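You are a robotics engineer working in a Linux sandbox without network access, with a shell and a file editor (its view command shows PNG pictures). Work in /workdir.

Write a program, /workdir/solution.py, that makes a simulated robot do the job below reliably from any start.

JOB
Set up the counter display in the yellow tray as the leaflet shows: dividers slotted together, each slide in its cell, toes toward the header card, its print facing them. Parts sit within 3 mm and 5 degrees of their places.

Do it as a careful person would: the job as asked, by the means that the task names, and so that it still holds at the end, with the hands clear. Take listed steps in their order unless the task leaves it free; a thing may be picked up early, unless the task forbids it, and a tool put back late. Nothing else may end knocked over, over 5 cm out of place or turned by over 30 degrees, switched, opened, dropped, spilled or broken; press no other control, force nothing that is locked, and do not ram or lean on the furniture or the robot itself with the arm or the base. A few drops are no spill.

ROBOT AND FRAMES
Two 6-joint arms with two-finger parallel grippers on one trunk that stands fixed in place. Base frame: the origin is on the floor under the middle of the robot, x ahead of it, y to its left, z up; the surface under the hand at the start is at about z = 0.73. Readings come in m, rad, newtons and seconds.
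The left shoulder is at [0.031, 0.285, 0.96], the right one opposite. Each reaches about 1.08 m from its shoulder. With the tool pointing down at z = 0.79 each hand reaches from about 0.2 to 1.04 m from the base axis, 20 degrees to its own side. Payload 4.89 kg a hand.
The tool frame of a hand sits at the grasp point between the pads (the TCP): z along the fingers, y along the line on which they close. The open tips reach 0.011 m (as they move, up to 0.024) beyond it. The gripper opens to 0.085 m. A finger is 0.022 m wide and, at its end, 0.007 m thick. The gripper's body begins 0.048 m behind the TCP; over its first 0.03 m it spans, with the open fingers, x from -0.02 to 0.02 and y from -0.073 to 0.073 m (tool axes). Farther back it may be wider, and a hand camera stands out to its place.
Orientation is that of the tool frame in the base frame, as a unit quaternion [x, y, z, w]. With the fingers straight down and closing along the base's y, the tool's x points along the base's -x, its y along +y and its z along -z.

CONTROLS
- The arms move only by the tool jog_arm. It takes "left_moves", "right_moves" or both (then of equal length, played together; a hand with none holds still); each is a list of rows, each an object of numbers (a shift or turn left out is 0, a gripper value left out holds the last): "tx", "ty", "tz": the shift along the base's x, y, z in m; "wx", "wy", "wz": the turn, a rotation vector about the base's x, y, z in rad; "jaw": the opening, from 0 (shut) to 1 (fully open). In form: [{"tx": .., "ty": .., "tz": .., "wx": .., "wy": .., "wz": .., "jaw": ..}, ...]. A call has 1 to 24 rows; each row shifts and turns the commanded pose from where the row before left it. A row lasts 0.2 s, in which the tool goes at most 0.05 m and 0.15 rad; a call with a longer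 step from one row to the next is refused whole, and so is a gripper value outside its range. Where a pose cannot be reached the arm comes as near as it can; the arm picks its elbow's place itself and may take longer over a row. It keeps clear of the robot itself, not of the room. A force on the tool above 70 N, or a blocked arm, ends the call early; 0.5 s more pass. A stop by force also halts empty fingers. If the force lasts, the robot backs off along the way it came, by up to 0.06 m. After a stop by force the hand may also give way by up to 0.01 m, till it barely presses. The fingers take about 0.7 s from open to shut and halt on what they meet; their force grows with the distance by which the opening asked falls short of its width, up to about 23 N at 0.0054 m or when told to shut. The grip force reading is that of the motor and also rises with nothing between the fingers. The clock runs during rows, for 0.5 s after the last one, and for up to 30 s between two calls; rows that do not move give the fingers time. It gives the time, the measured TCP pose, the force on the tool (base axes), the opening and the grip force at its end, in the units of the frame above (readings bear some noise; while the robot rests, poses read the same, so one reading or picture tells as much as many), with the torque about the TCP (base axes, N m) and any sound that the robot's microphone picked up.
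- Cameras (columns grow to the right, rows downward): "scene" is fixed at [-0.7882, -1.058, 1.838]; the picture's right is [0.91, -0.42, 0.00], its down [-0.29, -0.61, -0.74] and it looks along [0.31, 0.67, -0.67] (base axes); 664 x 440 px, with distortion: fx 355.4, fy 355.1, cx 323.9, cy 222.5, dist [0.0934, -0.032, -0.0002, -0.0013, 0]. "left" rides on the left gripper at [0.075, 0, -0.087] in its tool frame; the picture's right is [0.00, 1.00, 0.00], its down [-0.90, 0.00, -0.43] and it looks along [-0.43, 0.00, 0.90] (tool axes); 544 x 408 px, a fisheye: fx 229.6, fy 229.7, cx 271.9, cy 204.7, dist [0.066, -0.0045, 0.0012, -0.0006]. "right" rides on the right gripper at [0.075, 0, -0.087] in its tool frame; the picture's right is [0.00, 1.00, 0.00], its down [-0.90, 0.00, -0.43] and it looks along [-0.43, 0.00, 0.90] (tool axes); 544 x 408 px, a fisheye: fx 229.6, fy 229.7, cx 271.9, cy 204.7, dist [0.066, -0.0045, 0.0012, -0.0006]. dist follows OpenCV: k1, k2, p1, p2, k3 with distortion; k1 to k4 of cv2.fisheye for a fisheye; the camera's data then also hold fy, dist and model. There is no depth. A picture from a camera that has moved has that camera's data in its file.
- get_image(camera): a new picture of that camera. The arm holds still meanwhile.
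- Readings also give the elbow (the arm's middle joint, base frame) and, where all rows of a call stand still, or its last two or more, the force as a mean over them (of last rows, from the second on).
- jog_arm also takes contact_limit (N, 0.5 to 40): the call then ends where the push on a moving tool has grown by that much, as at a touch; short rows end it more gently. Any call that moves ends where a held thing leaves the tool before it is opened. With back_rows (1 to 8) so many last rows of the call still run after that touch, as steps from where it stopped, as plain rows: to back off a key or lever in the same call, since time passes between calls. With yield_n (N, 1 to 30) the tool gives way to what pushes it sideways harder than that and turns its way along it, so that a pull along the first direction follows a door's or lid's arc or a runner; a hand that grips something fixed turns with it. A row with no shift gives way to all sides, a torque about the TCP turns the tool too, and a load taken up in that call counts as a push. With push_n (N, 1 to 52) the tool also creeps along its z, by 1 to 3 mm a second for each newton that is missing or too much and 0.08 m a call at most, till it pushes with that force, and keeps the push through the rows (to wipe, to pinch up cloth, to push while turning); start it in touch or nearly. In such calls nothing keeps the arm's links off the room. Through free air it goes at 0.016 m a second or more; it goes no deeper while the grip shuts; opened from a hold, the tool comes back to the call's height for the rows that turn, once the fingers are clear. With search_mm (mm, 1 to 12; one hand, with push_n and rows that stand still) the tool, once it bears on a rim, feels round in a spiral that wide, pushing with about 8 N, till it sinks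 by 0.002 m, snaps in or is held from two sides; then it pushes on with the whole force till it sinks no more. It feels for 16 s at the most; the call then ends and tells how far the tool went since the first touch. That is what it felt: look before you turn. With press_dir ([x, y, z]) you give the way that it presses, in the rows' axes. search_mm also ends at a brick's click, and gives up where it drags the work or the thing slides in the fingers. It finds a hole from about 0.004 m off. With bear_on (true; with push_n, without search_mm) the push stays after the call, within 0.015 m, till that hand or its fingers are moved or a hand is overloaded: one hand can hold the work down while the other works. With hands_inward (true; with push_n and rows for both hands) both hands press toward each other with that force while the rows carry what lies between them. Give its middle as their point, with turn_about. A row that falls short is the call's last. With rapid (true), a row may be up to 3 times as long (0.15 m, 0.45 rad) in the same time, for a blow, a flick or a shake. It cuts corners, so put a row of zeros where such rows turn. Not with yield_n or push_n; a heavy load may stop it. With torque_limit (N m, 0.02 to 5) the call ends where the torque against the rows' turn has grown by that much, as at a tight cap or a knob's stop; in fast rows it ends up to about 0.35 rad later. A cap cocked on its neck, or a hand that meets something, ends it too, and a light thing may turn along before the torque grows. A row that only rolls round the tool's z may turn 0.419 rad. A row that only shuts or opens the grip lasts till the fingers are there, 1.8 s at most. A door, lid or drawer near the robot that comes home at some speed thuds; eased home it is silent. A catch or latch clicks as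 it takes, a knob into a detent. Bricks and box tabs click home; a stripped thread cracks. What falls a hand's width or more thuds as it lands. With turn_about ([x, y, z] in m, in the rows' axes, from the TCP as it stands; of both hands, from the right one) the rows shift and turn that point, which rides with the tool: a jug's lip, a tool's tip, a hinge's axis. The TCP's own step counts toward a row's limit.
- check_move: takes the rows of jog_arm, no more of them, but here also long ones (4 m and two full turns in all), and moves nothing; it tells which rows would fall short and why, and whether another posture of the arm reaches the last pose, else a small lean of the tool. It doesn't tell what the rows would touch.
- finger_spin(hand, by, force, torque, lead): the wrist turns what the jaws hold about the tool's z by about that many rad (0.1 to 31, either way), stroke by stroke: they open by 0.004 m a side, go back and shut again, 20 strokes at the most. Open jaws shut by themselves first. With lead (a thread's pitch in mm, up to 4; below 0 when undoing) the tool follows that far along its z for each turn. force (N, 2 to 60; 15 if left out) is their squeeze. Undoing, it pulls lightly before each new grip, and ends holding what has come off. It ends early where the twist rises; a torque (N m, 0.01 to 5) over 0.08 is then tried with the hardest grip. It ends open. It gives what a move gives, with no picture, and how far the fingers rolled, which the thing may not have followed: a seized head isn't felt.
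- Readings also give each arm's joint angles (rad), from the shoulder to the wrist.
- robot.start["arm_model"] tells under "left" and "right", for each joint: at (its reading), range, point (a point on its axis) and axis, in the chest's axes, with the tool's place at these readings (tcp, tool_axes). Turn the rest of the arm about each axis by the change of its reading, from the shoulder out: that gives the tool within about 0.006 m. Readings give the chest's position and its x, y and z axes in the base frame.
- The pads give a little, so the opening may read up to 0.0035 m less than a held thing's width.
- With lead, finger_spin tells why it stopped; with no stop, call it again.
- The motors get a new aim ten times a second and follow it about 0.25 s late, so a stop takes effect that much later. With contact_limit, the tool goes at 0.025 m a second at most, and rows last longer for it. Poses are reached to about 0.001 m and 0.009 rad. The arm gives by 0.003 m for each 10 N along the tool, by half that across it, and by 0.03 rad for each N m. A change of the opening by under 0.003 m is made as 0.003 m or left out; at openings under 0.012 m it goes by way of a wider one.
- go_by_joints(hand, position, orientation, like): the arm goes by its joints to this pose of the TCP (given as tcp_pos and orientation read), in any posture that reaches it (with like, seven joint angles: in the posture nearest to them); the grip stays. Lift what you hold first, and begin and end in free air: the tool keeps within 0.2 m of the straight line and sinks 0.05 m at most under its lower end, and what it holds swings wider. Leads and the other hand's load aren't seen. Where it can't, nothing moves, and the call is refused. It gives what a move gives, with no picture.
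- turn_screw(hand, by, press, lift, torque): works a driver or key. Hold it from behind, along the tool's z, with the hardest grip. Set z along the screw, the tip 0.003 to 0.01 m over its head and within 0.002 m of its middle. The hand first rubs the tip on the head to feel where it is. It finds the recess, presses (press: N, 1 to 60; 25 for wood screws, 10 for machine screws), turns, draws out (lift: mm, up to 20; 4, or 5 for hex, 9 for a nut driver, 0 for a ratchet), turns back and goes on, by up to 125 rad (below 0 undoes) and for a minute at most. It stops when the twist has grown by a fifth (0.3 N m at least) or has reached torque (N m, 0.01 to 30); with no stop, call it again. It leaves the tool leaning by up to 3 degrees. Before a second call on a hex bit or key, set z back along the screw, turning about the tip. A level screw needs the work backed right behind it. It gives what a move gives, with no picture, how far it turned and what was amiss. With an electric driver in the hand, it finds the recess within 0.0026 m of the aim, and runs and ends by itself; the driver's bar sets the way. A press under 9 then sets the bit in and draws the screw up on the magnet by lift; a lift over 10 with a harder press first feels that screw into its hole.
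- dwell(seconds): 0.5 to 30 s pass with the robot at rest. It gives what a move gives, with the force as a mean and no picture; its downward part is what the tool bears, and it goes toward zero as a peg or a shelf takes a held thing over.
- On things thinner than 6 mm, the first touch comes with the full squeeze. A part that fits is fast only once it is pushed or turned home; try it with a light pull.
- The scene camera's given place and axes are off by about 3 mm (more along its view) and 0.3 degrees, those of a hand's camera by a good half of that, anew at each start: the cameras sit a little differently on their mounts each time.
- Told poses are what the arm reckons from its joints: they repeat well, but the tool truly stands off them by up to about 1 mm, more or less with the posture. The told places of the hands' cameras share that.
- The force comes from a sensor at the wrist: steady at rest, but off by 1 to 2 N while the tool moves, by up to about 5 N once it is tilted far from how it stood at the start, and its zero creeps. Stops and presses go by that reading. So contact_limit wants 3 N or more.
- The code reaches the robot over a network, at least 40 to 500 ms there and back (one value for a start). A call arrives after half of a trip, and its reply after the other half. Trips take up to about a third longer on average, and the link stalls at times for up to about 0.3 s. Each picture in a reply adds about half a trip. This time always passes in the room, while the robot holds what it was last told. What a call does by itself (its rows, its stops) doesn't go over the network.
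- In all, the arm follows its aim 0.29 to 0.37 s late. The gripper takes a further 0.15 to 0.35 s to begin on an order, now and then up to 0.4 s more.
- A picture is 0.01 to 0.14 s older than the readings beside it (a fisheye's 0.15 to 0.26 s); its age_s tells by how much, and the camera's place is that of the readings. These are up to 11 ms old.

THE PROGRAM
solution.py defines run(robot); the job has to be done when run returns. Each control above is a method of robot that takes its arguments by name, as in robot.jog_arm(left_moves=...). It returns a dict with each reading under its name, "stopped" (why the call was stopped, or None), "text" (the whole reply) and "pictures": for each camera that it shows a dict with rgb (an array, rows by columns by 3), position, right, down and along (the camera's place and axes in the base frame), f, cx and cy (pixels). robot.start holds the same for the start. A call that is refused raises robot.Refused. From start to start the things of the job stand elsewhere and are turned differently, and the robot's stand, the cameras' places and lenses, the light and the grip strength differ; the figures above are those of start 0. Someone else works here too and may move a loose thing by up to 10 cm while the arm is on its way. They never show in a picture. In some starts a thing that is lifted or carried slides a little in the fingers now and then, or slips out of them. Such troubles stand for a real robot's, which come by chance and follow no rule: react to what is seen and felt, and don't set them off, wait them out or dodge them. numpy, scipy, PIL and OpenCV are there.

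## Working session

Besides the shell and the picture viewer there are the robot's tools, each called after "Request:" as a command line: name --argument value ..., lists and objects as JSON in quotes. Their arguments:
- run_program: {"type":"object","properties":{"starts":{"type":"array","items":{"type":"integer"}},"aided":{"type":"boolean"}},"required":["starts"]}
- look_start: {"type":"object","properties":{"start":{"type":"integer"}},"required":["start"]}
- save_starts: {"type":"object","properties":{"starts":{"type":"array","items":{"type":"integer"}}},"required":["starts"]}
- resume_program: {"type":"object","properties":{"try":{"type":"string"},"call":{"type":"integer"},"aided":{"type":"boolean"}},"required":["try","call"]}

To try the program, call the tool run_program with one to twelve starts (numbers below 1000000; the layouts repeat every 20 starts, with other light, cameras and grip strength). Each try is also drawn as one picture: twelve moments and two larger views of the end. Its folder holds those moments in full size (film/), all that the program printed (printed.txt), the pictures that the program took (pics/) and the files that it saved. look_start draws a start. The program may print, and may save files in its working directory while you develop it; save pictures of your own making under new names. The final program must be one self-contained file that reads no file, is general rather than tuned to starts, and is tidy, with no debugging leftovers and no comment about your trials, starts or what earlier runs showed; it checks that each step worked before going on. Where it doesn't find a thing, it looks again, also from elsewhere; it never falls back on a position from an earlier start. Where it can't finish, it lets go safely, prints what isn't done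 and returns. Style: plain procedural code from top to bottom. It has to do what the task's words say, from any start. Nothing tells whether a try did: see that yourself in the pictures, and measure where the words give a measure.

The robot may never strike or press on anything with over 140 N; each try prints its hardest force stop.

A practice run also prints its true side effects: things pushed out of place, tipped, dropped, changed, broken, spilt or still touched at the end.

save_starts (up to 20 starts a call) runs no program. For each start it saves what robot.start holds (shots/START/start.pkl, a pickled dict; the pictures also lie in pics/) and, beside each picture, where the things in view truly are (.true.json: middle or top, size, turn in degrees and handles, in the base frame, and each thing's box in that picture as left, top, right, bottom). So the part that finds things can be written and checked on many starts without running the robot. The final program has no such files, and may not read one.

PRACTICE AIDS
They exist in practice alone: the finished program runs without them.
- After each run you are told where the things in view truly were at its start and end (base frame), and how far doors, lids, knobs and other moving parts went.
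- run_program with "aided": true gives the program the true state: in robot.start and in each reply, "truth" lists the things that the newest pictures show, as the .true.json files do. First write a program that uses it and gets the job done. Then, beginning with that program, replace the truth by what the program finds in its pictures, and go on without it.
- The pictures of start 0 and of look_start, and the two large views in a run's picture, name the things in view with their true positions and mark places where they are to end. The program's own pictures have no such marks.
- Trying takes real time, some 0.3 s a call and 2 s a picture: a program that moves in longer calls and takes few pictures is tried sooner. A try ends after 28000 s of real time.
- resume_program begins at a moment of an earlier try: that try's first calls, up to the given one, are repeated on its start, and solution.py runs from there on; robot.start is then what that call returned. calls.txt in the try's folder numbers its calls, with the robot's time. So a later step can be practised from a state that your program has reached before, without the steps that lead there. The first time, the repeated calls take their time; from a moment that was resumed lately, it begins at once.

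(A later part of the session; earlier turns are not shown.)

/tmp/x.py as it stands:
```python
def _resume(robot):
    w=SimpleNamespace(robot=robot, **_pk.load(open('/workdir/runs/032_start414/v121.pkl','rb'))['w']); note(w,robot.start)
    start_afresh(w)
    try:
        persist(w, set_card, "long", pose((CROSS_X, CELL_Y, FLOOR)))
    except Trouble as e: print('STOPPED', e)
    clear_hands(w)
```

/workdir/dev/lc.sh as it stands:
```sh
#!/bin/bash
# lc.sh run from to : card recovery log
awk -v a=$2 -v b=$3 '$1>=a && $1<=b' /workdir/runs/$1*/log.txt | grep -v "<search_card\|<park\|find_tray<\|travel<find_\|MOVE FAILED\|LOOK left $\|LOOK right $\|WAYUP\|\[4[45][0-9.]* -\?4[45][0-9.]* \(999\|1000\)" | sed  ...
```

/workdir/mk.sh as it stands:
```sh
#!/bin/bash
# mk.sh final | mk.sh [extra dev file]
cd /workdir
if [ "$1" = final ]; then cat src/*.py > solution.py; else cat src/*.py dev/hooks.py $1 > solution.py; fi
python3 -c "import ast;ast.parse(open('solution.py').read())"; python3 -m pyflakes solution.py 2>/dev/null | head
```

```bash
cd /workdir; cat src/c_cards.py; cat dev/drops2.py; cat dev/hooks.py
```

```text
# ---------------------------------------------------------------- the cards and their stand

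def top_model(half, y=0.0, z=DIVIDER_HIGH):
    """The white upper edge of a divider."""
    return np.concatenate([edge((-half, y + side * CARD / 2, z), (half, y + side * CARD / 2, z), -side * Y, WHITE)
                           for side in (1, -1)])


def print_model():
    """The border of the blue field in the header card's print; its lower edge is a wave."""
    y, half, top = -CARD / 2, 0.129, 0.1307
    wave = [(x, y, 0.0524 + 0.0054 * np.cos((x - 0.0222) / 0.0137)) for x in np.linspace(-0.125, 0.125, 51)]
    edges = [edge(a, b, -Z, YELLOW) for a, b in zip(wave, wave[1:])]
    edges += [edge((side * half, y, 0.06), (side * half, y, top - 0.003), side * X, BROWN, 0.003) for side in (1, -1)]
    return np.concatenate([*edges, edge((0.004 - half, y, top), (half - 0.004, y, top), Z, BROWN)])


def card_model(kind):
    """The outline that a card and its slots, or its print, show to a camera."""
    half, high = LENGTH[kind] / 2, HIGH[kind]

    def outline(view, frame):
        camera = placed(inverse(frame), view["pose"][:3, 3])
        if kind == "header" and camera[1] < -0.04:
            return print_model()
        near = np.sign(camera[1]) * CARD / 2
        edges = []
        for z, out in ((0, -1), (high, 1)):
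            y = -near if (camera[2] - z) * out > 0 else near
            edges.append(edge((0.004 - half, y, z), (half - 0.004, y, z), -out * Z, ANY))
        for end in (half, -half):
            y = -near if (camera[0] - end) * end > 0 else near
            edges.append(edge((end, y, 0.003), (end, y, high - 0.003), -X * np.sign(end), ANY, 0.003))
        low, top = NOTCH_Z[kind] - 0.0055, NOTCH_Z[kind] + 0.0055
        for slot in NOTCHES[kind]:
            for side in (1, -1):
                x = slot + side * SLOT / 2
                y = -near if (camera[0] - x) * side < 0 else near
                edges.append(edge((x, y, low), (x, y, top), -side * X, YELLOW, 0.002))
        return np.concatenate(edges)

    return outline


def stand_model(slots):
    """The stand with dividers in these slots."""
    tops = [top_model(0.1, y, STAND_BASE + DIVIDER_HIGH) for y in slots]

    def outline(view, frame):
        x, y, z = placed(inverse(frame), view["pose"][:3, 3])
        low = 0 if y < -STAND_Y else STAND_BASE
        edges = [edge((-0.08, -STAND_Y, low), (0.08, -STAND_Y, low), Y, BROWN, 0.004)]
        for side in (1, -1):
            out, high = max(STAND_END, key=lambda corner: (corner[0] - side * x) / (z - corner[1]))
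            edges += [edge((side * out, slot + 0.01, high), (side * out, slot + 0.028, high), -side * X, BROWN, 0.003)
                      for slot in STAND_SLOTS]
        return np.concatenate(edges + tops)

    return outline


def print_colour(rgb):
    """Where a picture has the dark blue of the header card's print."""
    hue, saturation = hue_and_saturation(rgb)
    return (hue > 205) & (hue < 245) & (saturation > 0.3) & (rgb[..., 1] < 0.5)


def shows_print(view, header):
    """Whether the print of the header card is seen at this place."""
    rgb, clear, _ = plan_view(view, header @ pose((0, 0, 0.09), roll=90), 0.12, 0.025, 0.002)
    in_front = placed(inverse(header), view["pose"][:3, 3])[1] < 0
    return in_front and np.sum(print_colour(rgb) & clear) > 0.3 * max(clear.sum(), 600)


def in_stand(slot):
    return pose((0, slot, STAND_BASE))


def search_stand(view, slots):
    """The pose of the stand, with the header card and with dividers in these slots, or None."""
    cell, size = 0.004, 81
    below = view["pose"][:2, 3] + 0.2 * view["pose"][:2, 2]
    rgb, clear, points = plan_view(view, pose((*below, TABLE + STAND_BASE + DIVIDER_HIGH)), 0.4, 0.4, cell)
    hue, saturation = hue_and_saturation(plan_view(view, pose((*below, TABLE + STAND_RAIL)), 0.4, 0.4, cell)[0])
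    brown = np.float32((hue > 15) & (hue < 42) & (saturation > 0.25) & (saturation < 0.7) & clear)
    ridge = cv2.morphologyEx(rgb[..., 2], cv2.MORPH_TOPHAT, np.ones((5, 5), np.uint8))
    ridge = cv2.GaussianBlur(np.clip(ridge / 0.2, 0, 1) * cv2.dilate(brown, np.ones((7, 7), np.uint8)), (0, 0), 0.8)
    x, y = (np.indices((size, size)) - size // 2) * cell
    guesses = []
    for yaw in range(0, 180, 4):
        along, across, _ = np.moveaxis(placed(pose(yaw=-yaw), np.dstack([x, y, 0 * x])), -1, 0)
        inside = (np.abs(along) < STAND_X) & (np.abs(across) < 0.085)
        around = (np.abs(along) < 0.13) & (np.abs(across) < 0.11) & ~inside
        filled = cv2.filter2D(brown, -1, np.float32(inside / inside.sum() - 0.5 * around / around.sum()))
        for turn in (1, -1):
            lines = (np.abs(along) < 0.09) & (np.abs(turn * across[..., None] - slots) < cell * 0.7).any(axis=-1)
            score = filled + cv2.filter2D(ridge, -1, np.float32(lines / max(lines.sum(), 1)))
            best = np.unravel_index(np.argmax(score), score.shape)
            guesses.append((score[best], yaw + 90 - 90 * turn, *points[best][:2]))
    starts = [pose((x, y, TABLE), yaw) @ pose(slip * Y) for _, yaw, x, y in sorted(guesses)
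              for slip in (0, 0.015, -0.038, 0.038)]
    starts = [start for start in starts if shows_print(view, start @ in_stand(HEADER_SLOT))][-40:]
    frame, share = best_of(fit_pose([view], start, stand_model(slots), flat(0.015, 4), (10, 6, 3, 2))
                           for start in starts)
    return frame if share > 0.65 else None


def notch_depth(view, card):
    """How much darker a divider's upper edge is where the three-slot one has its outer slots."""
    spots = np.array([[(side * CELL_Y + x, 0, DIVIDER_HIGH) for x in (-0.018, -0.001, 0.001, 0.018)]
                      for side in (1, -1)])
    white = sample(view["rgb"], project(view, placed(card, spots)))[..., 2]
    return np.mean(white[:, [0, 3]]) - np.mean(white[:, [1, 2]])


def seated(view, kind, place):
    """Whether a card is seen standing at this place, at its full depth."""
    if kind == "header":
        card, share = fit_pose([view], place, card_model(kind), [0.002, 0, 0.005, 1, 2, 0])
        return share > 0.6 and np.abs(card - place)[:3, 3].max() < 0.003 and abs(card[2, 0]) < 0.02
    far = -np.sign(placed(inverse(place), view["pose"][:3, 3])[1]) * CARD / 2
    lifts = np.arange(-20, 21) * 0.0005
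    for side in (1, -1):
        spots = [[(side * x, far, DIVIDER_HIGH + lift) for x in np.linspace(0.02, 0.11, 30)] for lift in lifts]
        rgb = sample(view["rgb"], project(view, placed(place, spots)))
        yellow = np.median(rgb @ YELLOW / (rgb @ LIGHT + 0.01), axis=1)
        rise = yellow[8:] - yellow[:-8]
        if rise.max() < 0.15 or not -0.002 < lifts[4 + np.argmax(rise)] < 0.004:
            return False
    return True


def upside_evidence(view, kind, card):
    """How clearly a picture shows the card's slots, or its print, where this pose has them."""
    toward = placed(inverse(card), view["pose"][:3, 3]) - HIGH[kind] / 2 * Z
    square_on = toward[1] / np.linalg.norm(toward)
    if kind == "header":
        rgb = plan_view(view, card @ pose(HIGH[kind] / 2 * Z, roll=90), 0.12, 0.06, 0.002)[0]
        return square_on * (0.15 - print_colour(rgb).mean())
    x, z = np.meshgrid(np.arange(-10, 11) * 0.001, NOTCH_Z[kind] + np.arange(-4, 5) * 0.001)
    depths = []
    for notch in NOTCHES[kind]:
        spots = np.dstack([notch + x, 0 * x + np.sign(square_on) * CARD / 2, z])
        row = sample(view["rgb"], project(view, placed(card, spots))).mean(axis=0)
        depths.append(np.linalg.norm(row[7:-7] - (row[1:8] + row[13:-1]) / 2, axis=1).max())
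    return abs(square_on) * np.mean(depths)


def right_way_up(views, kind, card):
    """The card's pose, turned over about its length if the pictures say so. In doubt its upper edge is the top."""
    return max((card, card @ pose(HIGH[kind] * Z, roll=180)),
               key=lambda way: 0.02 * way[2, 2] + np.mean([upside_evidence(view, kind, way) for view in views]))


def card_masks(view, kind):
    """How near each pixel is to an edge, and whether it has a colour of this card's faces."""
    smooth = np.uint8(np.clip(200 * cv2.GaussianBlur(view["rgb"], (0, 0), 0.8), 0, 255))
    distance = cv2.distanceTransform(255 - cv2.Canny(smooth, 18, 36), cv2.DIST_L2, 3)
    hue, saturation = hue_and_saturation(view["rgb"])
    warm = (hue > 22) & (hue < 44)
    face = (saturation < 0.2) | warm & (saturation < 0.45)
    if kind == "header":
        face = print_colour(view["rgb"]) | warm & (saturation > 0.2) & (saturation < 0.62)
    return np.float32(np.dstack([np.exp(-distance ** 2 / 4), face]) * view["clear"][..., None])


def search_card(views, kind, near, others):
    """The pose and agreement of a fallen card that lies, however rolled, roughly along the x of a frame on the table.
    Straight lines that all pictures show are tried as one of its long edges. The other cards are passed over."""
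    masks = [card_masks(view, kind) for view in views]

    def shown(points):
        return np.mean([sample(mask, project(view, points)) for view, mask in zip(views, masks)], axis=0)

    def edge_points(x):
        y, z = np.meshgrid(np.arange(-0.22, 0.22, 0.001), np.arange(0, 0.16, 0.001))
        points = placed(near, np.dstack([0 * y + x, y, z]))
        score = cv2.GaussianBlur(shown(points)[..., 0], (0, 0), 0.8)
        peak = score == cv2.dilate(score, np.ones((7, 5), np.uint8))
        return points[peak][np.argsort(-score[peak])[:90]]

    ends = [np.concatenate([edge_points(side * x) for x in (0.05, 0.09)]) for side in (-1, 1)]
    starts, stops = np.repeat(ends[0], len(ends[1]), axis=0), np.tile(ends[1], (len(ends[0]), 1))
    ways = (stops - starts) / np.linalg.norm(stops - starts, axis=1, keepdims=True)
    middles = starts + ways * np.sum((near[:3, 3] - starts) * ways, axis=1, keepdims=True)
    middles, ways = middles[ways @ near[:3, 0] > 0.8], ways[ways @ near[:3, 0] > 0.8]
    lines = middles[:, None] + np.linspace(-0.11, 0.11, 15)[:, None] * ways[:, None]
    score = shown(lines)[..., 0].mean(axis=1)
    guesses = []
    for _ in range(60):
        best = np.argmax(score)
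        score[np.abs(lines - lines[best]).max(axis=(1, 2)) < 0.005] = 0
        yaw, pitch = np.degrees([np.arctan2(ways[best, 1], ways[best, 0]), -np.arcsin(ways[best, 2])])
        frames = [pose(middles[best], yaw, pitch, roll) for roll in np.arange(0, 360, 0.1 / HIGH[kind])]
        spots = [(x, 0, part * HIGH[kind]) for part in (0, 1, 0.3, 0.7) for x in np.linspace(-0.24, 0.24, 81)]
        seen = shown(np.array([placed(frame, spots) for frame in frames])).reshape(len(frames), 4, 81, 2)
        along = seen[:, :2, :, 0].sum(axis=1) + (seen[:, 2:, :, 1] - seen[:, 2:, :, 0] / 2).sum(axis=1)
        total = cv2.blur(along, (int(LENGTH[kind] / 0.006) | 1, 1), borderType=cv2.BORDER_CONSTANT)
        roll, x = np.unravel_index(np.argmax(total), total.shape)
        guesses.append((total[roll, x], frames[roll] @ pose(spots[x])))

    def borrowed(card):
        """How many of a card's long edges are those of other cards, or the shadows at their feet."""
        rims = placed(card, [[(x, 0, z) for x in (-0.1, 0.1)] for z in (0, HIGH[kind])])
        _, y, z = np.moveaxis([placed(inverse(other), rims) for other in others], -1, 0)
        return np.sum(np.any(np.all(np.abs(y) < np.where(z < 0.01, 0.016, 0.006), axis=2), axis=0))

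    guesses = [card for _, card in sorted(guesses, key=lambda guess: -guess[0]) if borrowed(card) < 2]
    spread = [0.01, 0.003, 0.003, 6, 1, 1]
    fits = [fit_pose(views, right_way_up(views, kind, card), card_model(kind), spread, (8, 4, 3, 2))
            for card in guesses[:8]]
    return best_of((card, share - 0.2 * borrowed(card) ** 2) for card, share in fits)

# repeated deliberate card drops on the way from the stand to the tray, to exercise the recovery
_D = {"rng": None, "left": 0, "from": None, "tries": 0}
TRIES = 60
def print(*a):
    text = ' '.join(map(str, a)); _log('PRINT ' + text)
    if not text.startswith('Trying'): _print(_S["calls"], text[:150])
    else:
        _D["tries"] += 1
        if _D["tries"] > 10: raise SystemExit
_insert = insert_card
def insert_card(w, place):
    if not _D["left"]:
        _log('RECOVERED tries %d' % _D["tries"]); _D["tries"] = 0
        return _insert(w, place)
    if _D["from"] is None:
        _D["from"] = w.spot
    else:
        _log('RECOVERED tries %d' % _D["tries"])
        start = min((_D["from"], _D["from"] @ pose(yaw=180)), key=lambda way: abs(wrapped(heading(way @ w.grip) + 20)))
        move(w, "left", shifted(w.at["left"], (start - w.spot)[:3, 3] * (1, 1, 0)), within_reach("left", held(w, start)), pace=0.03)
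    _D["left"] -= 1; _D["tries"] = 0
    way = (w.tray - w.spot)[:3, 3] * (1, 1, 0); rng = _D["rng"]
    far = rng.uniform(0.0, np.linalg.norm(way)) if rng.random() < 0.5 else max(0, np.linalg.norm(way) - rng.uniform(0.12, 0.22))
    unit = way / np.linalg.norm(way)
    lead = max(0, far - 0.075); n = int(lead / 0.03)
    steps = [unit * (lead - 0.03 * n)] + [unit * 0.03] * n + [unit * (far - lead + 0.045) / 4] * 4 + [unit * 0] * 3
    rows = [dict(zip(("tx", "ty", "tz"), map(float, s))) for s in steps]
    rows[n + 1]["jaw"] = (w.width["left"] + 0.012) / JAW_SPAN
    note(w, w.robot.jog_arm(left_moves=rows)); _log('DROP %s at %.0f from the tray' % (w.card, 1000 * (np.linalg.norm(way) - far)))
    note(w, w.robot.jog_arm(left_moves=[{"tz": 0.0}] * 2))
    raise Trouble("dropped on purpose")
_persist2 = persist
def persist(w, step, *a):
    nested = any(n == "check_slides_meanwhile" for n in _who(1))
    if nested: return _persist(w, step, *a)
    _D["tries"] = 0
    if step.__name__ in globals().get("_SKIP", ()): _S["step"] += 1; return
    if step.__name__ == "set_card":
        _D["rng"] = np.random.default_rng(int(abs(w.robot.start["left_tcp_pos"][0]) * 1e4) + _S["step"] + 1000 * globals().get("_SEED", 0))
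        _D.update({"left": globals().get("_N", {"cross": 1, "long": 1, "header": 3})[a[0]], "from": None})
    return _persist2(w, step, *a)
_run2 = run
def run(robot):
    try: _run2(robot)
    except SystemExit: _print("GAVE UP")


# ======== development hooks (never part of the final program)
import pickle as _pk, sys as _sys, time as _time
np.set_printoptions(precision=4, suppress=True, linewidth=200)
_S = {"n": 0, "t": 0, "truth": [], "calls": 0, "w": None, "log": None, "known": []}
def _log(text):
    _S["log"].write('%3d %4.0f %s\n' % (_S["calls"], _S["t"], text)); _S["log"].flush()
_print = print
def print(*a):
    _log('PRINT ' + ' '.join(map(str, a))); _print(_S["calls"], *a)
def _ps(f):
    e = Rotation.from_matrix(f[:3, :3]).as_euler('ZYX', degrees=True)
    return '[%.1f %.1f %.1f] y%.1f p%.1f r%.1f' % (*(f[:3, 3] * 1000), *e)
def _pt(f):
    return '[%.1f %.1f %.1f] h%.1f' % (*(f[:3, 3] * 1000), heading(f))
def _who(k=2):
    f = _sys._getframe(k); names = []
    while f is not None and f.f_code.co_name not in ("run", "work"):
        if not f.f_code.co_name.startswith(("_", "<")) and f.f_code.co_name not in ("persist", "move", 'move_card', 'look_from', 'fit_slide'): names.append(f.f_code.co_name)
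        f = f.f_back
    return names
class _Robot:
    def __init__(s, r): s.r = r; s.start = r.start; s.Refused = r.Refused
    def __getattr__(s, name):
        def call(**kw):
            _S["calls"] += 1
            out = getattr(s.r, name)(**kw)
            _S["t"] = out.get("time", _S["t"]); _S["truth"] = out.get("truth", _S["truth"])
            if name == 'jog_arm':
                _S["last"] = out
                for line in out["text"].split('\n'):
                    if any(k in line.lower() for k in ('sound', 'heard', 'thud', 'click')): _log('SOUND ' + line[:200])
            return out
        return call
def _wrap(name, show):
    inner = globals()[name]
    def _outer(*a, **k):
        out = inner(*a, **k); text = show(out, *a, **k)
        if text: _log('%s: %s' % ('<'.join(_who()[:2]), text))
        return out
    globals()[name] = _outer
def _jog(out, w, hand, steps, opening=None, **k):
    _S["w"] = w; L = _S["last"]
    return '%s %s F%s w%.1f g%.1f %s' % (hand[0], _pt(w.at[hand]), L[hand + '_contact_force'], w.width[hand] * 1000, L[hand + '_finger_force'], ('STOP ' + out[:110]) if out else '')
def _look(out, w, hand):
    _pk.dump({"mount": w.mount[hand], "tray": w.tray, "at": dict(w.at), "w": {k: v for k, v in vars(w).items() if k != 'robot'}, "truth": _S["truth"]}, open('v%03d.pkl' % _S["calls"], 'wb')); _S["n"] += 1
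    new = [t for t in _S["truth"] if not any(t['name'] == k['name'] and np.linalg.norm(np.subtract(t['centre'], k['centre'])) < 0.0025 and abs(wrapped(t['yaw'] - k['yaw'])) < 2 for k in _S["known"])]
    _S["known"] += new
    return 'LOOK %s ' % hand + ' '.join('%s%s y%g t%g' % (t['name'][:7], t['centre'], t['yaw'], t['tilt']) for t in new)
def _fit(out, views, frame, model, spread, reaches=None):
    who = _who(3)
    if any(n.startswith('search') or n == 'fit_tray' for n in who): return None
    return 'fit %s sh%.2f' % (_ps(out[0]), out[1]) + (' intray %s' % _ps(inverse(_S["tray"]) @ out[0]) if "tray" in _S and 'see_stand' not in who else '')
def _tray(out, *a, **k):
    if any(n.startswith('search') for n in _who(3)): return None
    _S["tray"] = out[0]
    return 'tray %s sh%.2f' % (_ps(out[0]), out[1])
_wrap('jog', _jog); _wrap('look', _look); _wrap('fit_pose', _fit); _wrap('fit_tray', _tray)
_wrap('fit_mount', lambda out, *a: 'mount %s tray %s sh%.2f' % (out[0] * 1000, _ps(out[1]), out[2]))
for _n in ('search_tray', 'search_stand'): _wrap(_n, lambda out, *a: 'found ' + (_ps(out) if out is not None else 'None'))
_wrap('search_slides', lambda out, v, c: c + ' ' + ' | '.join(map(_ps, out)))
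_wrap('word_scores', lambda out, *a: 'WORD L%.2f R%.2f' % (out['left'], out['right']))
_wrap('seated', lambda out, *a: 'SEATED %s' % out)
_move = move
def move(w, hand, *t, **k):
    try: return _move(w, hand, *t, **k)
    except Trouble:
        _log('MOVE FAILED %s %s wanted %s slack %.3f %s' % (hand, _pt(w.at[hand]), _pt(t[-1]), slack(hand, t[-1]), _S["last"]["text"][:260].replace('\n', ' '))); raise
_persist = persist
_S["step"] = -1
def persist(w, step, *a):
    _S["step"] += 1
    if "_RESUME" in globals():
        n, f = _RESUME
        if _S["step"] < n: return
        if _S["step"] == n:
            vars(w).update(_pk.load(open(f, 'rb'))); note(w, w.robot.start)
            if "_patch" in globals(): _patch(w)
    _pk.dump({k: v for k, v in vars(w).items() if k != 'robot'}, open('w%03d.pkl' % _S["calls"], 'wb'))
    _log('=== %d %s %s' % (_S["step"], step.__name__, a))
    return _persist(w, step, *a)
_run = run
def run(robot):
    t = _time.time(); _S["log"] = open('log.txt', 'w')
    try: (globals().get('_resume') or _run)(_Robot(robot))
    finally: print('END real %.0f s, sim %.0f s, calls %d, looks %d' % (_time.time() - t, _S["t"], _S["calls"], _S["n"]))
_wrap('search_stray', lambda out, *a: 'STRAY ' + (_ps(out) if out is not None else 'None'))
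_wrap('search_card', lambda out, v, k, *a: 'CARD ' + (_ps(out[0] @ pose(HIGH[k] / 2 * Z)) + ' sh%.2f' % out[1] if out[0] is not None else 'None'))
_wrap('see_card', lambda out, w: 'GRIP %s intray %s' % (_ps(w.grip), _ps(inverse(w.tray) @ w.at["left"] @ inverse(w.grip))))
_wrap('right_way_up', lambda out, views, k, c: 'WAYUP kept %s %.3f %.3f' % (out is c, *[np.mean([upside_evidence(v, k, x) for v in views]) for x in (c, c @ pose(HIGH[k] * Z, roll=180))]))
```

```bash
cd /workdir; dev/lc.sh 037_start506 520 570 170 | cut -c1-200 | head -70
```

```text
521 1265 best_of: CARD [752.1 195.3 769.4] y-4.7 p-6.2 r69.9 sh0.94
521 1265 best_of: CARD [752.2 195.4 769.7] y-4.8 p-6.3 r69.7 sh0.98
521 1265 best_of: CARD [752.4 195.4 769.6] y-4.7 p-6.2 r69.6 sh0.97
522 1286 travel: l [819.6 101.4 920.8] h4.1 F[-0.3, 0.9, -0.1] w22.3 g0.1 
523 1290 reach_for_card: l [838.9 93.7 827.4] h4.1 F[-0.3, 1.1, 0.5] w22.3 g0.0 
524 1295 feel: l [842.3 122.9 807.5] h3.7 F[-0.3, 0.8, 0.3] w22.3 g0.1 
525 1297 grasp: l [842.3 123.8 810.6] h3.8 F[-0.4, 2.8, 6.0] w5.9 g34.2 
526 1300 lift_card: l [842.3 123.2 896.5] h4.0 F[0.0, 1.1, -0.9] w2.9 g30.2 
528 1310 travel: r [752.5 -59.0 889.2] h-84.2 F[1.9, 0.1, -0.2] w85.1 g0.0 
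529 1310 check_slides: LOOK right display[0.744, 0.031, 0.756] y-85 t0 one-slo[0.735, 0.097, 0.751] y-175 t0 one-slo[0.741, 0.03, 0.751] y5 t0 one-slo[0.747, -0.036, 0.75
529 1310 see_tray: tray [743.4 30.4 730.0] y5.0 sh0.97
529 1310 check_slides: fit [811.7 71.7 734.0] y4.1 sh0.93 intray [71.7 35.3 4.0] y-0.9
529 1310 check_slides: fit [805.9 137.5 734.0] y2.6 sh0.61 intray [71.6 101.2 4.0] y-2.4
529 1310 check_slides: fit [817.7 3.8 734.0] y3.9 sh0.98 intray [71.7 -33.0 4.0] y-1.1
529 1310 check_slides: fit [666.2 57.2 734.0] y3.7 sh0.71 intray [-74.6 33.5 4.0] y-1.3
529 1310 check_slides: fit [677.6 -76.2 734.0] y5.1 sh0.79 intray [-74.8 -100.4 4.0] y0.1
529 1310 check_slides: fit [671.7 -9.0 734.0] y3.7 sh1.00 intray [-74.8 -32.9 4.0] y-1.3
529 1310 check_slides: fit [824.9 -62.7 734.0] y6.6 sh0.92 intray [73.1 -99.8 4.0] y1.6
530 1313 travel: r [825.1 -94.7 814.0] h-85.0 F[1.8, 0.2, -0.1] w85.1 g0.1 
531 1313 see_tray: tray [743.9 30.6 730.0] y5.1 sh0.90
531 1313 settle_slide: fit [824.5 -62.7 734.0] y6.0 sh0.89 intray [72.0 -100.1 4.0] y0.9
531 1313 read_foot: WORD L0.32 R0.78
531 1313 check_slides: fit [659.4 124.3 734.0] y1.4 sh0.60 intray [-75.9 100.9 4.0] y-3.8
532 1316 travel: r [663.1 92.9 813.1] h-85.1 F[1.8, 0.0, -0.3] w85.1 g0.0 
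533 1316 see_tray: tray [744.1 30.6 730.0] y5.0 sh0.97
533 1316 settle_slide: fit [659.9 124.8 734.0] y2.9 sh0.96 intray [-75.6 101.3 4.0] y-2.1
533 1316 read_foot: WORD L0.86 R0.50
535 1326 pass_to_right: l [821.4 53.8 1078.3] h-0.2 F[0.5, 0.5, -0.1] w2.9 g30.6 
535 1326 PRINT Trying again: the left hand did not get to its place (out of reach).
540 1345 pass_to_right: l [822.2 53.9 1078.8] h0.2 F[0.6, -0.3, -0.2] w2.9 g30.8 
540 1345 PRINT Trying again: the left hand did not get to its place (out of reach).
545 1363 pass_to_right: l [820.7 51.4 1078.9] h-0.2 F[0.4, 0.8, -0.1] w2.9 g30.7 
545 1363 PRINT Trying again: the left hand did not get to its place (out of reach).
550 1382 pass_to_right: l [821.2 53.4 1079.8] h0.3 F[0.5, 0.3, 0.1] w2.9 g31.0 
550 1382 PRINT Trying again: the left hand did not get to its place (out of reach).
555 1400 pass_to_right: l [820.9 52.5 1078.4] h-0.3 F[0.6, 0.4, 0.0] w2.9 g30.6 
555 1400 PRINT Trying again: the left hand did not get to its place (out of reach).
560 1419 pass_to_right: l [821.5 53.3 1080.0] h-0.0 F[0.5, 0.3, 0.1] w2.9 g30.6 
560 1419 PRINT Trying again: the left hand did not get to its place (out of reach).
565 1438 pass_to_right: l [821.9 52.0 1078.5] h0.1 F[0.4, 0.2, 0.2] w2.9 g30.6 
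565 1438 PRINT Trying again: the left hand did not get to its place (out of reach).
570 1457 pass_to_right: l [820.9 52.8 1079.0] h0.1 F[0.4, 0.0, 0.2] w2.9 g30.6 
570 1457 PRINT Trying again: the left hand did not get to its place (out of reach).
570 1457 PRINT END real 1700 s, sim 1457 s, calls 570, looks 138
```

```bash
cd /workdir; grep -h "MOVE FAILED" runs/037_start506/log.txt | head -2 | cut -c1-420; echo; grep -h "MOVE FAILED" runs/037_start508/log.txt | head -3 | cut -c1-420;  echo; grep -h "MOVE FAILED" runs/037_start500/log.txt | head -3 | cut -c1-420; dev/lc.sh 037_start508 500 530 170 | cut -c1-170 | grep -v "check_slides: fit" | tail -22; dev/lc.sh 037_start500 245 256 170 | cut -c1-170
```

```text
535 1326 MOVE FAILED left [821.4 53.8 1078.3] h-0.2 wanted [843.9 30.5 1079.2] h-0.2 slack -0.029 time: 1326.1 left_tcp_pos: [0.8214, 0.0538, 1.0783] left_orientation: [0.002, 1.0, -0.002, 0.001] left_contact_force: [0.5, 0.5, -0.1] left_torque: [-0.07, 0.07, -0.02] left_grip_width: 0.0029 left_finger_force: 30.6 left_joint angles: [0.288, 1.1, 0.0, 0.03, 
540 1345 MOVE FAILED left [822.2 53.9 1078.8] h0.2 wanted [843.1 30.8 1080.3] h0.3 slack -0.029 time: 1344.8 left_tcp_pos: [0.8222, 0.0539, 1.0788] left_orientation: [-0.002, 1.0, -0.003, 0.002] left_contact_force: [0.6, -0.3, -0.2] left_torque: [0.04, 0.08, -0.01] left_grip_width: 0.0029 left_finger_force: 30.8 left_joint angles: [0.288, 1.103, 0.0, 0.0

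519 1340 MOVE FAILED left [808.1 293.8 1074.3] h-134.8 wanted [843.3 362.6 929.8] h-14.9 slack 0.235 time: 1340.5 left_tcp_pos: [0.8081, 0.2938, 1.0743] left_orientation: [0.893, 0.371, -0.235, 0.099] left_contact_force: [0.2, -1.4, -1.2] left_torque: [0.09, 0.06, -0.11] left_grip_width: 0.0027 left_finger_force: 17.7 left_joint angles: [-0.112, 1.098, 0.0, 0
525 1361 MOVE FAILED left [901.6 354.0 1079.8] h0.0 wanted [843.3 362.6 929.8] h-14.9 slack 0.235 time: 1361.2 left_tcp_pos: [0.9016, 0.354, 1.0798] left_orientation: [0.0, 1.0, 0.001, 0.002] left_contact_force: [0.1, -2.1, 0.0] left_torque: [0.26, 0.03, 0.05] left_grip_width: 0.0027 left_finger_force: 18.5 left_joint angles: [-0.08, 1.089, 0.0, 0.051, 1.1
530 1379 MOVE FAILED left [902.3 354.7 1078.6] h-0.0 wanted [843.3 362.6 929.8] h-14.9 slack 0.235 time: 1379.3 left_tcp_pos: [0.9023, 0.3547, 1.0786] left_orientation: [0.0, 1.0, -0.002, 0.002] left_contact_force: [0.1, -2.1, -0.7] left_torque: [0.26, 0.02, 0.03] left_grip_width: 0.0027 left_finger_force: 17.9 left_joint angles: [-0.082, 1.103, 0.0, 0.024,

253  715 MOVE FAILED left [411.7 336.1 828.3] h18.3 wanted [411.4 335.8 819.9] h18.4 slack 0.663 time: 715.4 left_tcp_pos: [0.4117, 0.3361, 0.8283] left_orientation: [-0.154, 0.958, 0.038, 0.238] left_contact_force: [-0.6, 0.7, 0.8] left_torque: [-0.1, -0.1, -0.07] left_grip_width: 0.0185 left_finger_force: 0.1 left_joint angles: [-0.059, 0.155, 0.0, 2.77
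501 1281 pass_to_right: GRIP [-122.6 -0.5 -7.1] y180.0 p0.4 intray [2.8 -1.2 201.0] y-0.1 p-0.4 r-180.0
504 1294 pass_to_right: l [750.6 213.5 1079.1] h-134.7 F[-0.3, -2.2, -0.8] w2.7 g17.9 
506 1303 pass_to_right: r [509.3 6.9 1007.6] h-134.5 F[-2.7, -1.9, 5.6] w29.9 g0.1 
507 1308 feel: r [552.9 50.4 1009.5] h-135.0 F[-3.0, -2.3, 5.2] w29.9 g0.0 
508 1310 grasp: r [553.0 50.4 1009.6] h-135.0 F[-2.9, -2.6, 5.5] w2.7 g18.0 
509 1312 set_jaws: l [750.7 214.2 1079.5] h-134.7 F[0.4, -2.7, -1.6] w28.7 g0.0 
510 1314 pass_to_right: l [733.9 207.7 1145.0] h-134.7 F[-0.3, -2.1, -1.1] w28.7 g0.1 
512 1322 pass_to_left: r [549.4 52.9 1009.0] h45.4 F[-2.6, -2.5, 5.4] w2.7 g18.0 
513 1324 travel: l [671.3 173.9 1125.7] h-135.0 F[0.6, -1.6, -1.3] w28.7 g0.1 
514 1328 feel: l [671.8 174.6 1074.9] h-135.0 F[0.5, -1.1, -1.5] w28.7 g0.1 
515 1330 grasp: l [671.6 174.7 1074.8] h-135.2 F[-0.7, -0.1, -1.3] w3.2 g17.8 
516 1332 set_jaws: r [549.7 53.1 1009.1] h45.1 F[-2.6, -2.0, 5.4] w29.9 g0.2 
517 1334 pass_to_left: r [500.3 3.9 1009.9] h45.1 F[-2.4, -2.5, 4.9] w29.9 g0.0 
518 1338 RECOVERED tries 1
519 1340 insert_card: l [808.1 293.8 1074.3] h-134.8 F[0.2, -1.4, -1.2] w2.7 g17.7 
519 1340 PRINT Trying again: the left hand did not get to its place (out of reach).
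524 1357 RECOVERED tries 2
525 1361 insert_card: l [901.6 354.0 1079.8] h0.0 F[0.1, -2.1, 0.0] w2.7 g18.5 
525 1361 PRINT Trying again: the left hand did not get to its place (out of reach).
529 1375 RECOVERED tries 3
530 1379 insert_card: l [902.3 354.7 1078.6] h-0.0 F[0.1, -2.1, -0.7] w2.7 g17.9 
530 1379 PRINT Trying again: the left hand did not get to its place (out of reach).
251  699 find_fallen_card: LOOK left black s[0.505, 0.682, 0.745] y-90 t0
251  699 best_of: CARD [559.4 384.9 769.3] y18.4 p0.1 r-0.2 sh0.87
251  699 best_of: CARD [561.3 380.1 769.5] y18.3 p-0.3 r-21.2 sh0.54
251  699 best_of: CARD [520.2 446.6 719.7] y18.1 r4.8 sh0.56
252  710 travel: l [411.6 335.7 920.7] h18.3 F[-0.8, 0.7, -0.2] w18.5 g0.0 
253  715 reach_for_card: l [411.7 336.1 828.3] h18.3 F[-0.6, 0.7, 0.8] w18.5 g0.1 
253  715 PRINT Trying again: the left hand did not get to its place (out of reach).
```

```bash
cd /workdir; cat src/h_slides.py
```

```text
# ---------------------------------------------------------------- setting the slides

def cell_of(colour, foot):
    row, column = {"blue": (1, 1), "pink": (1, -1), "orange": (-1, 1), "green": (-1, -1)}[colour]
    return pose((CROSS_X + row * CELL_X / 2, (column + SIDE[foot] / 2) * CELL_Y, FLOOR))


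def strap_grip(yaw, lean):
    """The tool's pose in a slide's frame for a grip on the strap, fore and aft, with the tips above the sole.
    The pads cover one leg of the strap's arch: squeezed at its crown alone, the slide tips over."""
    sine, cosine = abs(np.sin(np.radians(lean))), np.cos(np.radians(lean))
    aside = 0.012 * cosine ** 2 * (1 if lean > 0 else -1)
    return pose(STRAP * X, yaw) @ tool((aside, 0, 0.016 + 0.011 * sine + 0.014 * cosine), lean=lean) @ pose(-0.008 * Z)


def can_reach(hand, target):
    """Whether a hand can work at this pose and above it, with its body and its camera higher than the tray."""
    return (abs(heading(target)) < 135 and tilt_of(target) > 133 and placed(target, CAMERA)[2] > TABLE + 0.085
            and all(slack(hand, shifted(target, lift * Z)) > SPARE for lift in (0, CARRY)))


def slide_grip(places):
    """A grip with which the right arm reaches a slide at all these places, or None."""
    side = -90 if places[-1][0, 0] > 0 else 90
    for yaw, lean in ((side, -25), (side, -12), (side, 0), (-side, 0), (-side, 15), (side, 15)):
        if all(can_reach("right", place @ strap_grip(yaw, lean)) for place in places):
            return strap_grip(yaw, lean)
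    return None


def nearly_at(hand, place, grip):
    """The pose closest to its place, rolled if need be, to which a hand can bring a slide; or None."""
    for roll in sorted(range(-35, 36, 5), key=abs):
        slide = place @ pose((0, 0, 0.016 + 0.02 * abs(np.sin(np.radians(roll)))), roll=roll) @ pose(-0.016 * Z)
        if can_reach(hand, slide @ grip):
            return slide
    return None


def look_down_on(w, slide, grip):
    """A picture from straight above a slide, with the hand turned as for this grip."""
    return look_from(w, "right", camera_at(slide[:3, 3] + 0.19 * Z, heading(slide @ grip), -25), TABLE + 0.1)


def unset(w, colour):
    return [(colour, foot) for foot in SIDE if (colour, foot) not in w.done]


def find_slide(w, colour):
    """A slide of this colour that has not been set yet. If none stands about, it is taken to be astray in the tray."""
    done = [w.tray @ cell_of(*slide) for slide in w.done]
    for x, y, z, yaw in ((0.02, -0.54, 0.31, -90), (0.05, -0.2, 0.31, 90), (0.03, -0.35, 0.23, 90),
                         (-0.05, -0.7, 0.31, -90), (0, -0.38, 0.23, -90), (0, -0.3, 0.31, -90), (0, 0.1, 0.31, -90)):
        view = look_from(w, "right", camera_over(w.tray, (x - w.offset, y, z), yaw, -15))
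        for slide in search_slides(view, colour):
            if all(gap(slide, other)[0] > 0.035 for other in done + w.missed):
                return slide
    w.slide, w.spot, w.missed = unset(w, colour)[0], w.tray, []
    raise Trouble(f"no {colour} slide was found")


def read_foot(view, slide):
    """The foot that is printed on a slide, or None if the word is not clear."""
    scores = word_scores(view, slide)
    foot = max(scores, key=scores.get)
    return foot if scores[foot] > max(0.4, scores[OTHER[foot]] + 0.08) else None


def read_slide(w, colour, guess, grip):
    """The exact pose of a slide, and its foot. A guess that proves false is left out of the next search."""
    w.missed.append(guess)
    view = look_down_on(w, guess, grip)
    slide, share = fit_either_way(view, guess, colour)
    if share < 0.7:
        raise Trouble(f"the {colour} slide is not where it was")
    w.missed = []
    foot = read_foot(view, slide)
    if foot is None:
        raise Trouble(f"the word on the {colour} slide could not be read")
    if (colour, foot) in w.done:
        recheck_slide(w, (colour, foot))
        raise Trouble(f"both {colour} slides read as {foot} ones")
    return slide, foot


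def draw_slide_near(w, slide):
    """Takes a slide that is out of reach by the sides of its heel, and draws it toward the arm."""
    grip = tool((-0.04, 0, 0.01), 0 if slide[0, 0] > 0 else 180, 35) @ pose(-0.021 * Z)
    travel(w, "right", shifted(slide @ grip, 0.05 * Z), opening=0.054)
    if feel(w, "right", slide @ grip) > 0.005:
        raise Trouble("the fingers met something beside the slide")
    set_jaws(w, "right", 0.033)
    feel(w, "right", shifted(w.at["right"], -0.045 * facing(slide)[:3, 0]), 10)
    let_go(w, "right", 0.054)


def take_slide(w, hand, slide, grip):
    w.hand, w.grip, w.spot = hand, grip, slide
    move(w, hand, shifted(slide @ grip, 0.032 * Z), pace=0.02, opening=SLIDE_OPEN)
    if feel(w, hand, slide @ grip) > 0.009:
        raise Trouble("the fingers met something above the slide")
    grasp(w, hand, SLIDE_SHUT, (SLIDE_SHUT, STRAP_LONG))


def take_from_table(w, colour):
    cells = [w.tray @ cell_of(colour, foot) for foot in SIDE]
    for _ in range(4):
        slide = find_slide(w, colour)
        grip = slide_grip([slide, *cells])
        if grip is not None:
            slide, foot = read_slide(w, colour, slide, grip)
            grip = slide_grip([slide, *cells])
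        if grip is not None:
            w.slide = colour, foot
            return take_slide(w, "right", slide, grip)
        draw_slide_near(w, slide)
    raise Trouble(f"the {colour} slide is out of reach")


def find_stray(w, colour):
    """The pose of a slide that has left the fingers, from pictures all round the place; or None."""
    others = [w.tray @ cell_of(*slide) for slide in w.done if slide[0] == colour]
    for yaws, out in (((-100, 0, 100), 0.1), ((120, 40, -60), 0.13)):
        posts = [pose((*w.spot[:2, 3], TABLE), yaw) @ camera_at((-out, 0, 0.25), lean=10) for yaw in yaws]
        slide = search_stray([look_from(w, "right", post) for post in posts], colour, w.spot[:3, 3], others)
        if slide is not None:
            return slide
    return None


def take_stray(w, slide):
    """Takes a slide, however it lies, with the hand and the grip that bring it best into its cell."""
    choices = []
    for hand, yaw, lean in product(SIDE, (-90, 90), range(-95, 96, 5)):
        grip = strap_grip(yaw, lean)
        laid = nearly_at(hand, w.tray @ cell_of(*w.slide), grip)
        if laid is not None and can_reach(hand, slide @ grip) and not w.holds[hand]:
            cost = (180 - tilt_of(slide @ grip)) ** 2 + 0.5 * lean ** 2 + 3 * tilt_of(laid) ** 2
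            choices.append((cost + 400 * (hand == "left"), hand, yaw, lean))
    if not choices:
        raise Trouble("the slide lies so that it cannot be taken")
    _, hand, yaw, lean = min(choices)
    park(w, OTHER[hand])
    travel(w, hand, shifted(slide @ strap_grip(yaw, lean), 0.04 * Z), opening=SLIDE_OPEN)
    take_slide(w, hand, slide, strap_grip(yaw, lean))


def see_slide(w):
    """Looks whether the slide has slid in the fingers, and if so, how it lies now."""
    view = look(w, w.hand)
    see_tray(w, view)
    model = slide_model(TINT[w.slide[0]], w.width[w.hand] / STRAP_LONG)
    held = w.at[w.hand] @ inverse(w.grip)
    slide, share = fit_pose([view], held, model, [0.0001, 0.003, 0.0005, 1, 1, 0.5], (8, 5, 3, 2))
    if share < 0.4:
        slide, share = fit_pose([view], held, model, [0.0001, 0.008, 0.005, 12, 2, 2], (8, 5, 3, 2))
    if share > 0.55 and np.any(np.greater(gap(slide, held), (0.0025, 8))):
        w.grip = inverse(slide) @ w.at[w.hand]


def laying(w, lift):
    """The tool pose that holds the slide so high above its place."""
    if not w.holds[w.hand]:
        raise Trouble("the slide slipped out of the fingers")
    slide = nearly_at(w.hand, w.tray @ cell_of(*w.slide), w.grip)
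    if slide is None:
        raise Trouble("the slide's cell is out of reach")
    return shifted(slide @ w.grip, lift * Z)


def carry_slide(w):
    above = laying(w, CARRY)
    travel(w, w.hand, above, max(above[2, 3], w.at[w.hand][2, 3] + 0.05), pace=0.03)
    see_slide(w)
    move(w, w.hand, laying(w, 0.042), pace=0.01)


def lay_slide(w):
    """Lowers the held slide to its cell's floor, and lets go of it."""
    if feel(w, w.hand, laying(w, 0.005), 3) > 0.007:
        raise Trouble("the slide did not enter its cell")
    feel(w, w.hand, laying(w, 0.0015), 5, 0.002)
    let_go(w, w.hand, SLIDE_OPEN - 0.004)


def settle_slide(w):
    """Checks and measures the slide in its cell, and shifts it until it lies true."""
    park(w, "left")
    (colour, foot), cell = w.slide, cell_of(*w.slide)
    for tries_left in (3, 2, 1, 0):
        grip = slide_grip([w.tray @ cell])
        if grip is None:
            raise Trouble("the tray is out of reach")
        view = look_down_on(w, w.tray @ cell, grip)
        see_tray(w, view)
        slide, share = fit_slide(view, w.tray @ cell, colour)
        distance, angle = gap(slide, w.tray @ cell)
        if share < 0.7 or distance > 0.012:
            raise Trouble(f"the {colour} slide is not lying in its cell")
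        if read_foot(view, slide) == OTHER[foot]:
            w.slide = colour, OTHER[foot]
            w.done = [other for other in w.done if other != w.slide]
            raise Trouble(f"the {colour} slide lies in the other foot's cell")
        if distance < (0.0016 if tries_left > 1 else 0.0022) and angle < 3:
            w.done.append(w.slide)
            w.slide = None
            return
        if tries_left:
            take_slide(w, "right", slide, grip)
            lay_slide(w)
    raise Trouble(f"the {colour} slide does not stay in its place")


def recheck_slide(w, slide):
    w.done.remove(slide)
    w.slide, w.spot = slide, w.tray @ cell_of(*slide)
    settle_slide(w)


def set_slide(w, colour):
    park(w, "left")
    stray = find_stray(w, colour) if w.slide else None
    if stray is None or (tilt_of(stray) < 10 and stray[2, 3] < TABLE + 0.008 and gap(stray, w.tray)[0] > TRAY_X):
        w.slide = None
        take_from_table(w, colour)
    elif np.any(np.greater(gap(stray, w.tray @ cell_of(*w.slide)), (0.01, 10))):
        take_stray(w, stray)
    if w.holds[w.hand]:
        carry_slide(w)
        lay_slide(w)
    settle_slide(w)


def set_pair(w, colour):
    while unset(w, colour):
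        set_slide(w, colour)


def check_slides(w):
    """Looks at all slides together, and closely at any that seems to have been shifted."""
    for colour in HUES:
        set_pair(w, colour)
    view = look_from(w, "right", camera_over(w.tray, (0, -0.06, 0.27), -90, -25))
    see_tray(w, view)
    places = {slide: w.tray @ cell_of(*slide) for slide in w.done}
    for slide, place in places.items():
        seen, share = fit_slide(view, place, slide[0], (4, 2, 2))
        if share < 0.4 or np.any(np.greater(gap(seen, place), (0.002, 3))):
            recheck_slide(w, slide)


def check_slides_meanwhile(w):
    """A falling header card may have shifted slides. They are seen to while the left hand waits with the card."""
    park(w, "left")
    card, grip = w.card, w.grip
    w.card, w.hand = None, "right"
    try:
        persist(w, check_slides)
        park(w, "right")
    finally:
        w.card = card
        take_hold(w, "left", grip)
```

```bash
cd /workdir; grep -h "see_tray<insert_card: tray" runs/03[0-7]_start*/log.txt | sed 's/.*sh//' | sort -n | uniq -c | awk '{printf "%s:%s ", $2, $1}'; echo; ls runs | tail -30 | tr '\n' ' '; cat dev/dropsum.py; cat dev/after.sh; cat dev/off.py
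```

```text
0.04:1 0.08:7 0.12:5 0.16:72 0.20:2 0.24:19 0.28:5 0.32:6 0.40:1 0.52:1 0.66:1 0.78:1 0.79:2 0.80:2 0.81:1 0.82:1 0.84:3 0.86:2 0.87:1 0.89:1 0.90:1 0.92:2 0.93:3 0.94:2 0.95:5 0.96:3 0.97:2 0.98:6 0.99:21 1.00:45 
030_start413 031_start413 032_start400 032_start401 032_start402 032_start403 032_start404 032_start406 032_start407 032_start412 032_start413 032_start414 032_start415 032_start419 033_start414 034_start414 035_start414 036_start414 037_start500 037_start501 037_start502 037_start503 037_start505 037_start506 037_start508 037_start509 037_start511 037_start514 037_start516 037_start517 import sys,glob,re
for d in sorted(glob.glob('/workdir/runs/%s*'%sys.argv[1])):
    print(d[-12:]); cur=None
    def out():
        if cur: print('  %s %s | %s | %s | %s'%(cur['c'],cur['what'],cur.get('seen',''),' '.join(cur['ev']),cur.get('end','NOT RECOVERED')))
    for l in open(d+'/log.txt'):
        if not re.match(r' *\d+ +\d+ ',l): continue
        c,t=l.split()[:2]; t=float(t)
        if ' DROP ' in l or ('left the tool' in l and 'PRINT' in l and cur is None and kind):
            out(); cur={'c':c,'t':t,'what':(l.split('DROP ')[1].replace(' from the tray','').strip() if ' DROP ' in l else kind+' natural'),'ev':[]}
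        if '===' in l:
            m=re.search(r"set_card \('(\w+)",l); kind=m.group(1) if m else None
            if cur: cur['end']='step done %ds'%(t-cur['t']); out(); cur=None
        if not cur: continue
        m=re.search(r'CARD \[(\S+) (\S+) (\S+)\] y(\S+) p(\S+) r(\S+) sh(\S+)',l)
        if m and float(m.group(7))>max(0.6,cur.get('sh',0)) and cur.get('cc',c)==c: cur['sh']=float(m.group(7)); cur['cc']=c; cur['seen']='z%.0f p%.0f r%.0f sh%.2f'%(float(m.group(3))-730,float(m.group(5)),float(m.group(6)),cur['sh'])
        if 'PRINT' in l and 'on purpose' not in l and 'END' not in l and not ('left the tool' in l and c==cur['c']): cur['ev'].append('%s:%s;'%(c,'SLIP' if 'left the tool' in l else l.split(': ',1)[1].strip().replace('the ','')[:34]))
        if 'jog<draw_card_out' in l and 'sweep' not in ' '.join(cur['ev'][-1:]): cur['ev'].append('%s:sweep'%c)
        if 'grasp<pass_to_right' in l: cur['ev'].append('pass')
        if 'grasp<take_slide' in l: cur['ev'].append('slide')
        if 'RECOVERED' in l: cur['end']='ok %ds'%(t-cur['t']); out(); cur=None
    out()
    for l in open(d+'/log.txt'):
        if 'Stopped' in l: print('  ',l[:140])
#!/bin/bash
# after.sh RUNDIR CALL "step, args" : go on after a slip at CALL
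cd /workdir
V=$(ls runs/$1/v*.pkl | awk -v c=$2 '{n=$0; sub(/.*v/,"",n); sub(/.pkl/,"",n); if (n+0>c) {print $0; exit}}')
cat > /tmp/x.py <<EOF
def _resume(robot):
    w=SimpleNamespace(robot=robot, **_pk.load(open('/workdir/$V','rb'))['w']); note(w,robot.start)
    start_afresh(w)
    try:
        $3
    except Trouble as e: print('STOPPED', e)
    clear_hands(w)
EOF
./mk.sh /tmp/x.py; echo $V
import sys,glob,json,pickle,os,numpy as np,cv2
exec(''.join(open(f).read() for f in sorted(glob.glob('/workdir/src/*.py'))))
def lp(f):
    if f.endswith('.pkl'): return list(pickle.load(open(f,'rb'))['pictures'].values())[0]
    d=json.load(open(f[:-4]+'.json')); d['rgb']=cv2.imread(f)[:,:,::-1].copy(); return d
def V(f,m=np.zeros(6)): return make_view(lp(f),np.array(m))
def shot(s,h): return make_view(pickle.load(open(f'/workdir/shots/{s}/start.pkl','rb'))['pictures'][h],np.zeros(6))
def truth(s):
    T={}
    for c in ('scene','left','right'):
        for t in json.load(open(f'/workdir/shots/{s%20}/pics/000_{c}.true.json'))['things']:
            T[(t['name'],tuple(t['centre']))]=t
    return list(T.values())
def u8(rgb): return np.ascontiguousarray(np.clip(rgb*225,0,255).astype(np.uint8))
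def save(f,im): cv2.imwrite(f,np.ascontiguousarray((im if im.dtype==np.uint8 else u8(im))[:,:,::-1]))
def ps(f): 
    e=Rotation.from_matrix(f[:3,:3]).as_euler('ZYX',degrees=True)
    return '[%.1f %.1f %.1f] y%.2f p%.2f r%.2f'%(*(f[:3,3]*1000),*e)
def overlay(view,items,sc=3,reach=2):
    im=cv2.resize(u8(view['rgb']),None,fx=sc,fy=sc,interpolation=cv2.INTER_CUBIC)
    for frame,model in items:
        if callable(model): model=model(view,frame)
        q,n,c,s=find_edges(view,frame,model,reach); p=project(view,placed(frame,model[:,0]))
        ok=(np.abs(np.sum((p-q)*n,1))<1)&(c>0.025)
        for a,o,ss in zip(p,ok,s):
            if np.abs(a).max()<2000: cv2.circle(im,tuple(int(round(((x+0.5)*sc-0.5)*16)) for x in a),18,(0,160,0) if o else (255,0,0) if ss else (0,0,255),-1,cv2.LINE_AA,4)
    return im
def tile(ims,cols):
    H=max(i.shape[0] for i in ims); W=max(i.shape[1] for i in ims)
    ims=[np.pad(i if i.dtype==np.uint8 else u8(i),((0,H-i.shape[0]),(0,W-i.shape[1]),(0,0))) for i in ims]
    while len(ims)%cols: ims.append(np.zeros_like(ims[0]))
    return np.vstack([np.hstack(ims[i:i+cols]) for i in range(0,len(ims),cols)])
np.set_printoptions(precision=4,suppress=True,linewidth=170)
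def RV(run,call,first=0):
    """view of a run by the hooks' call number; first = calls replayed before a resume"""
    d=glob.glob('/workdir/runs/%03d_*'%run if isinstance(run,int) else '/workdir/runs/%03d_start%d'%run)[0]; m=pickle.load(open(d+'/v%03d.pkl'%call,'rb'))
    fs=sorted(f for f in glob.glob(d+'/pics/*.png') if not f.split('/')[-1].startswith('000')); vs=sorted(glob.glob(d+'/v*.pkl'))
    fs=fs[len(fs)-len(vs):]
    v=V(fs[vs.index(d+'/v%03d.pkl'%call)],m['mount']); v['tray']=m['tray']; v['at']=m.get('at'); v['w']=m.get('w'); v['truth']=m.get('truth'); return v
def zoom(v,P,half=(90,60),sc=4):
    q=project(v,P).astype(int); im=np.pad(u8(v['rgb']),((200,200),(200,200),(0,0)))
    return cv2.resize(im[q[1]+200-half[1]:q[1]+200+half[1],q[0]+200-half[0]:q[0]+200+half[0]],None,fx=sc,fy=sc,interpolation=cv2.INTER_CUBIC)
```

```bash
cd /workdir; dev/lc.sh 037_start501 470 530 200 | cut -c1-200 | grep -v "check_slides: fit" | head -70
```

```text
472 1183 best_of: CARD [745.3 317.2 752.1] y40.1 p-27.3 r-10.6 sh0.34
472 1183 best_of: CARD [822.2 292.3 686.0] y84.0 p3.3 r14.3 sh0.41
472 1183 best_of: CARD [720.2 307.3 674.2] y47.3 p-34.3 r164.4 sh0.29
482 1213 best_of: CARD [882.7 290.8 669.9] y-91.1 p10.6 r29.6 sh0.41
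482 1213 best_of: CARD [808.3 296.8 677.4] y-89.2 p16.9 r147.3 sh0.40
482 1213 best_of: CARD [799.6 292.2 698.9] y-90.6 p15.9 r145.2 sh0.40
482 1213 PRINT Trying again: the fallen card was not found.
496 1256 best_of: CARD [772.7 406.8 676.6] y-2.9 p5.5 r-172.3 sh0.46
496 1256 best_of: CARD [769.5 406.8 678.5] y-3.7 p0.1 r7.4 sh0.43
496 1256 best_of: CARD [769.8 345.7 706.4] y-4.5 p4.2 r130.0 sh0.36
507 1288 best_of: CARD [673.8 290.4 676.9] y78.2 p-18.6 r156.7 sh0.41
507 1288 best_of: CARD [732.6 296.6 679.3] y63.8 p-34.9 r121.6 sh0.38
507 1288 best_of: CARD [771.4 307.8 712.2] y30.1 p5.3 r142.3 sh0.30
517 1320 best_of: CARD [887.8 293.2 669.4] y-82.8 p19.0 r31.9 sh0.44
517 1320 best_of: CARD [830.0 277.5 669.6] y-89.7 p16.1 r169.8 sh0.40
517 1320 best_of: CARD [806.4 276.6 686.9] y-90.1 p15.0 r151.0 sh0.43
517 1320 PRINT Trying again: the fallen card was not found.
```

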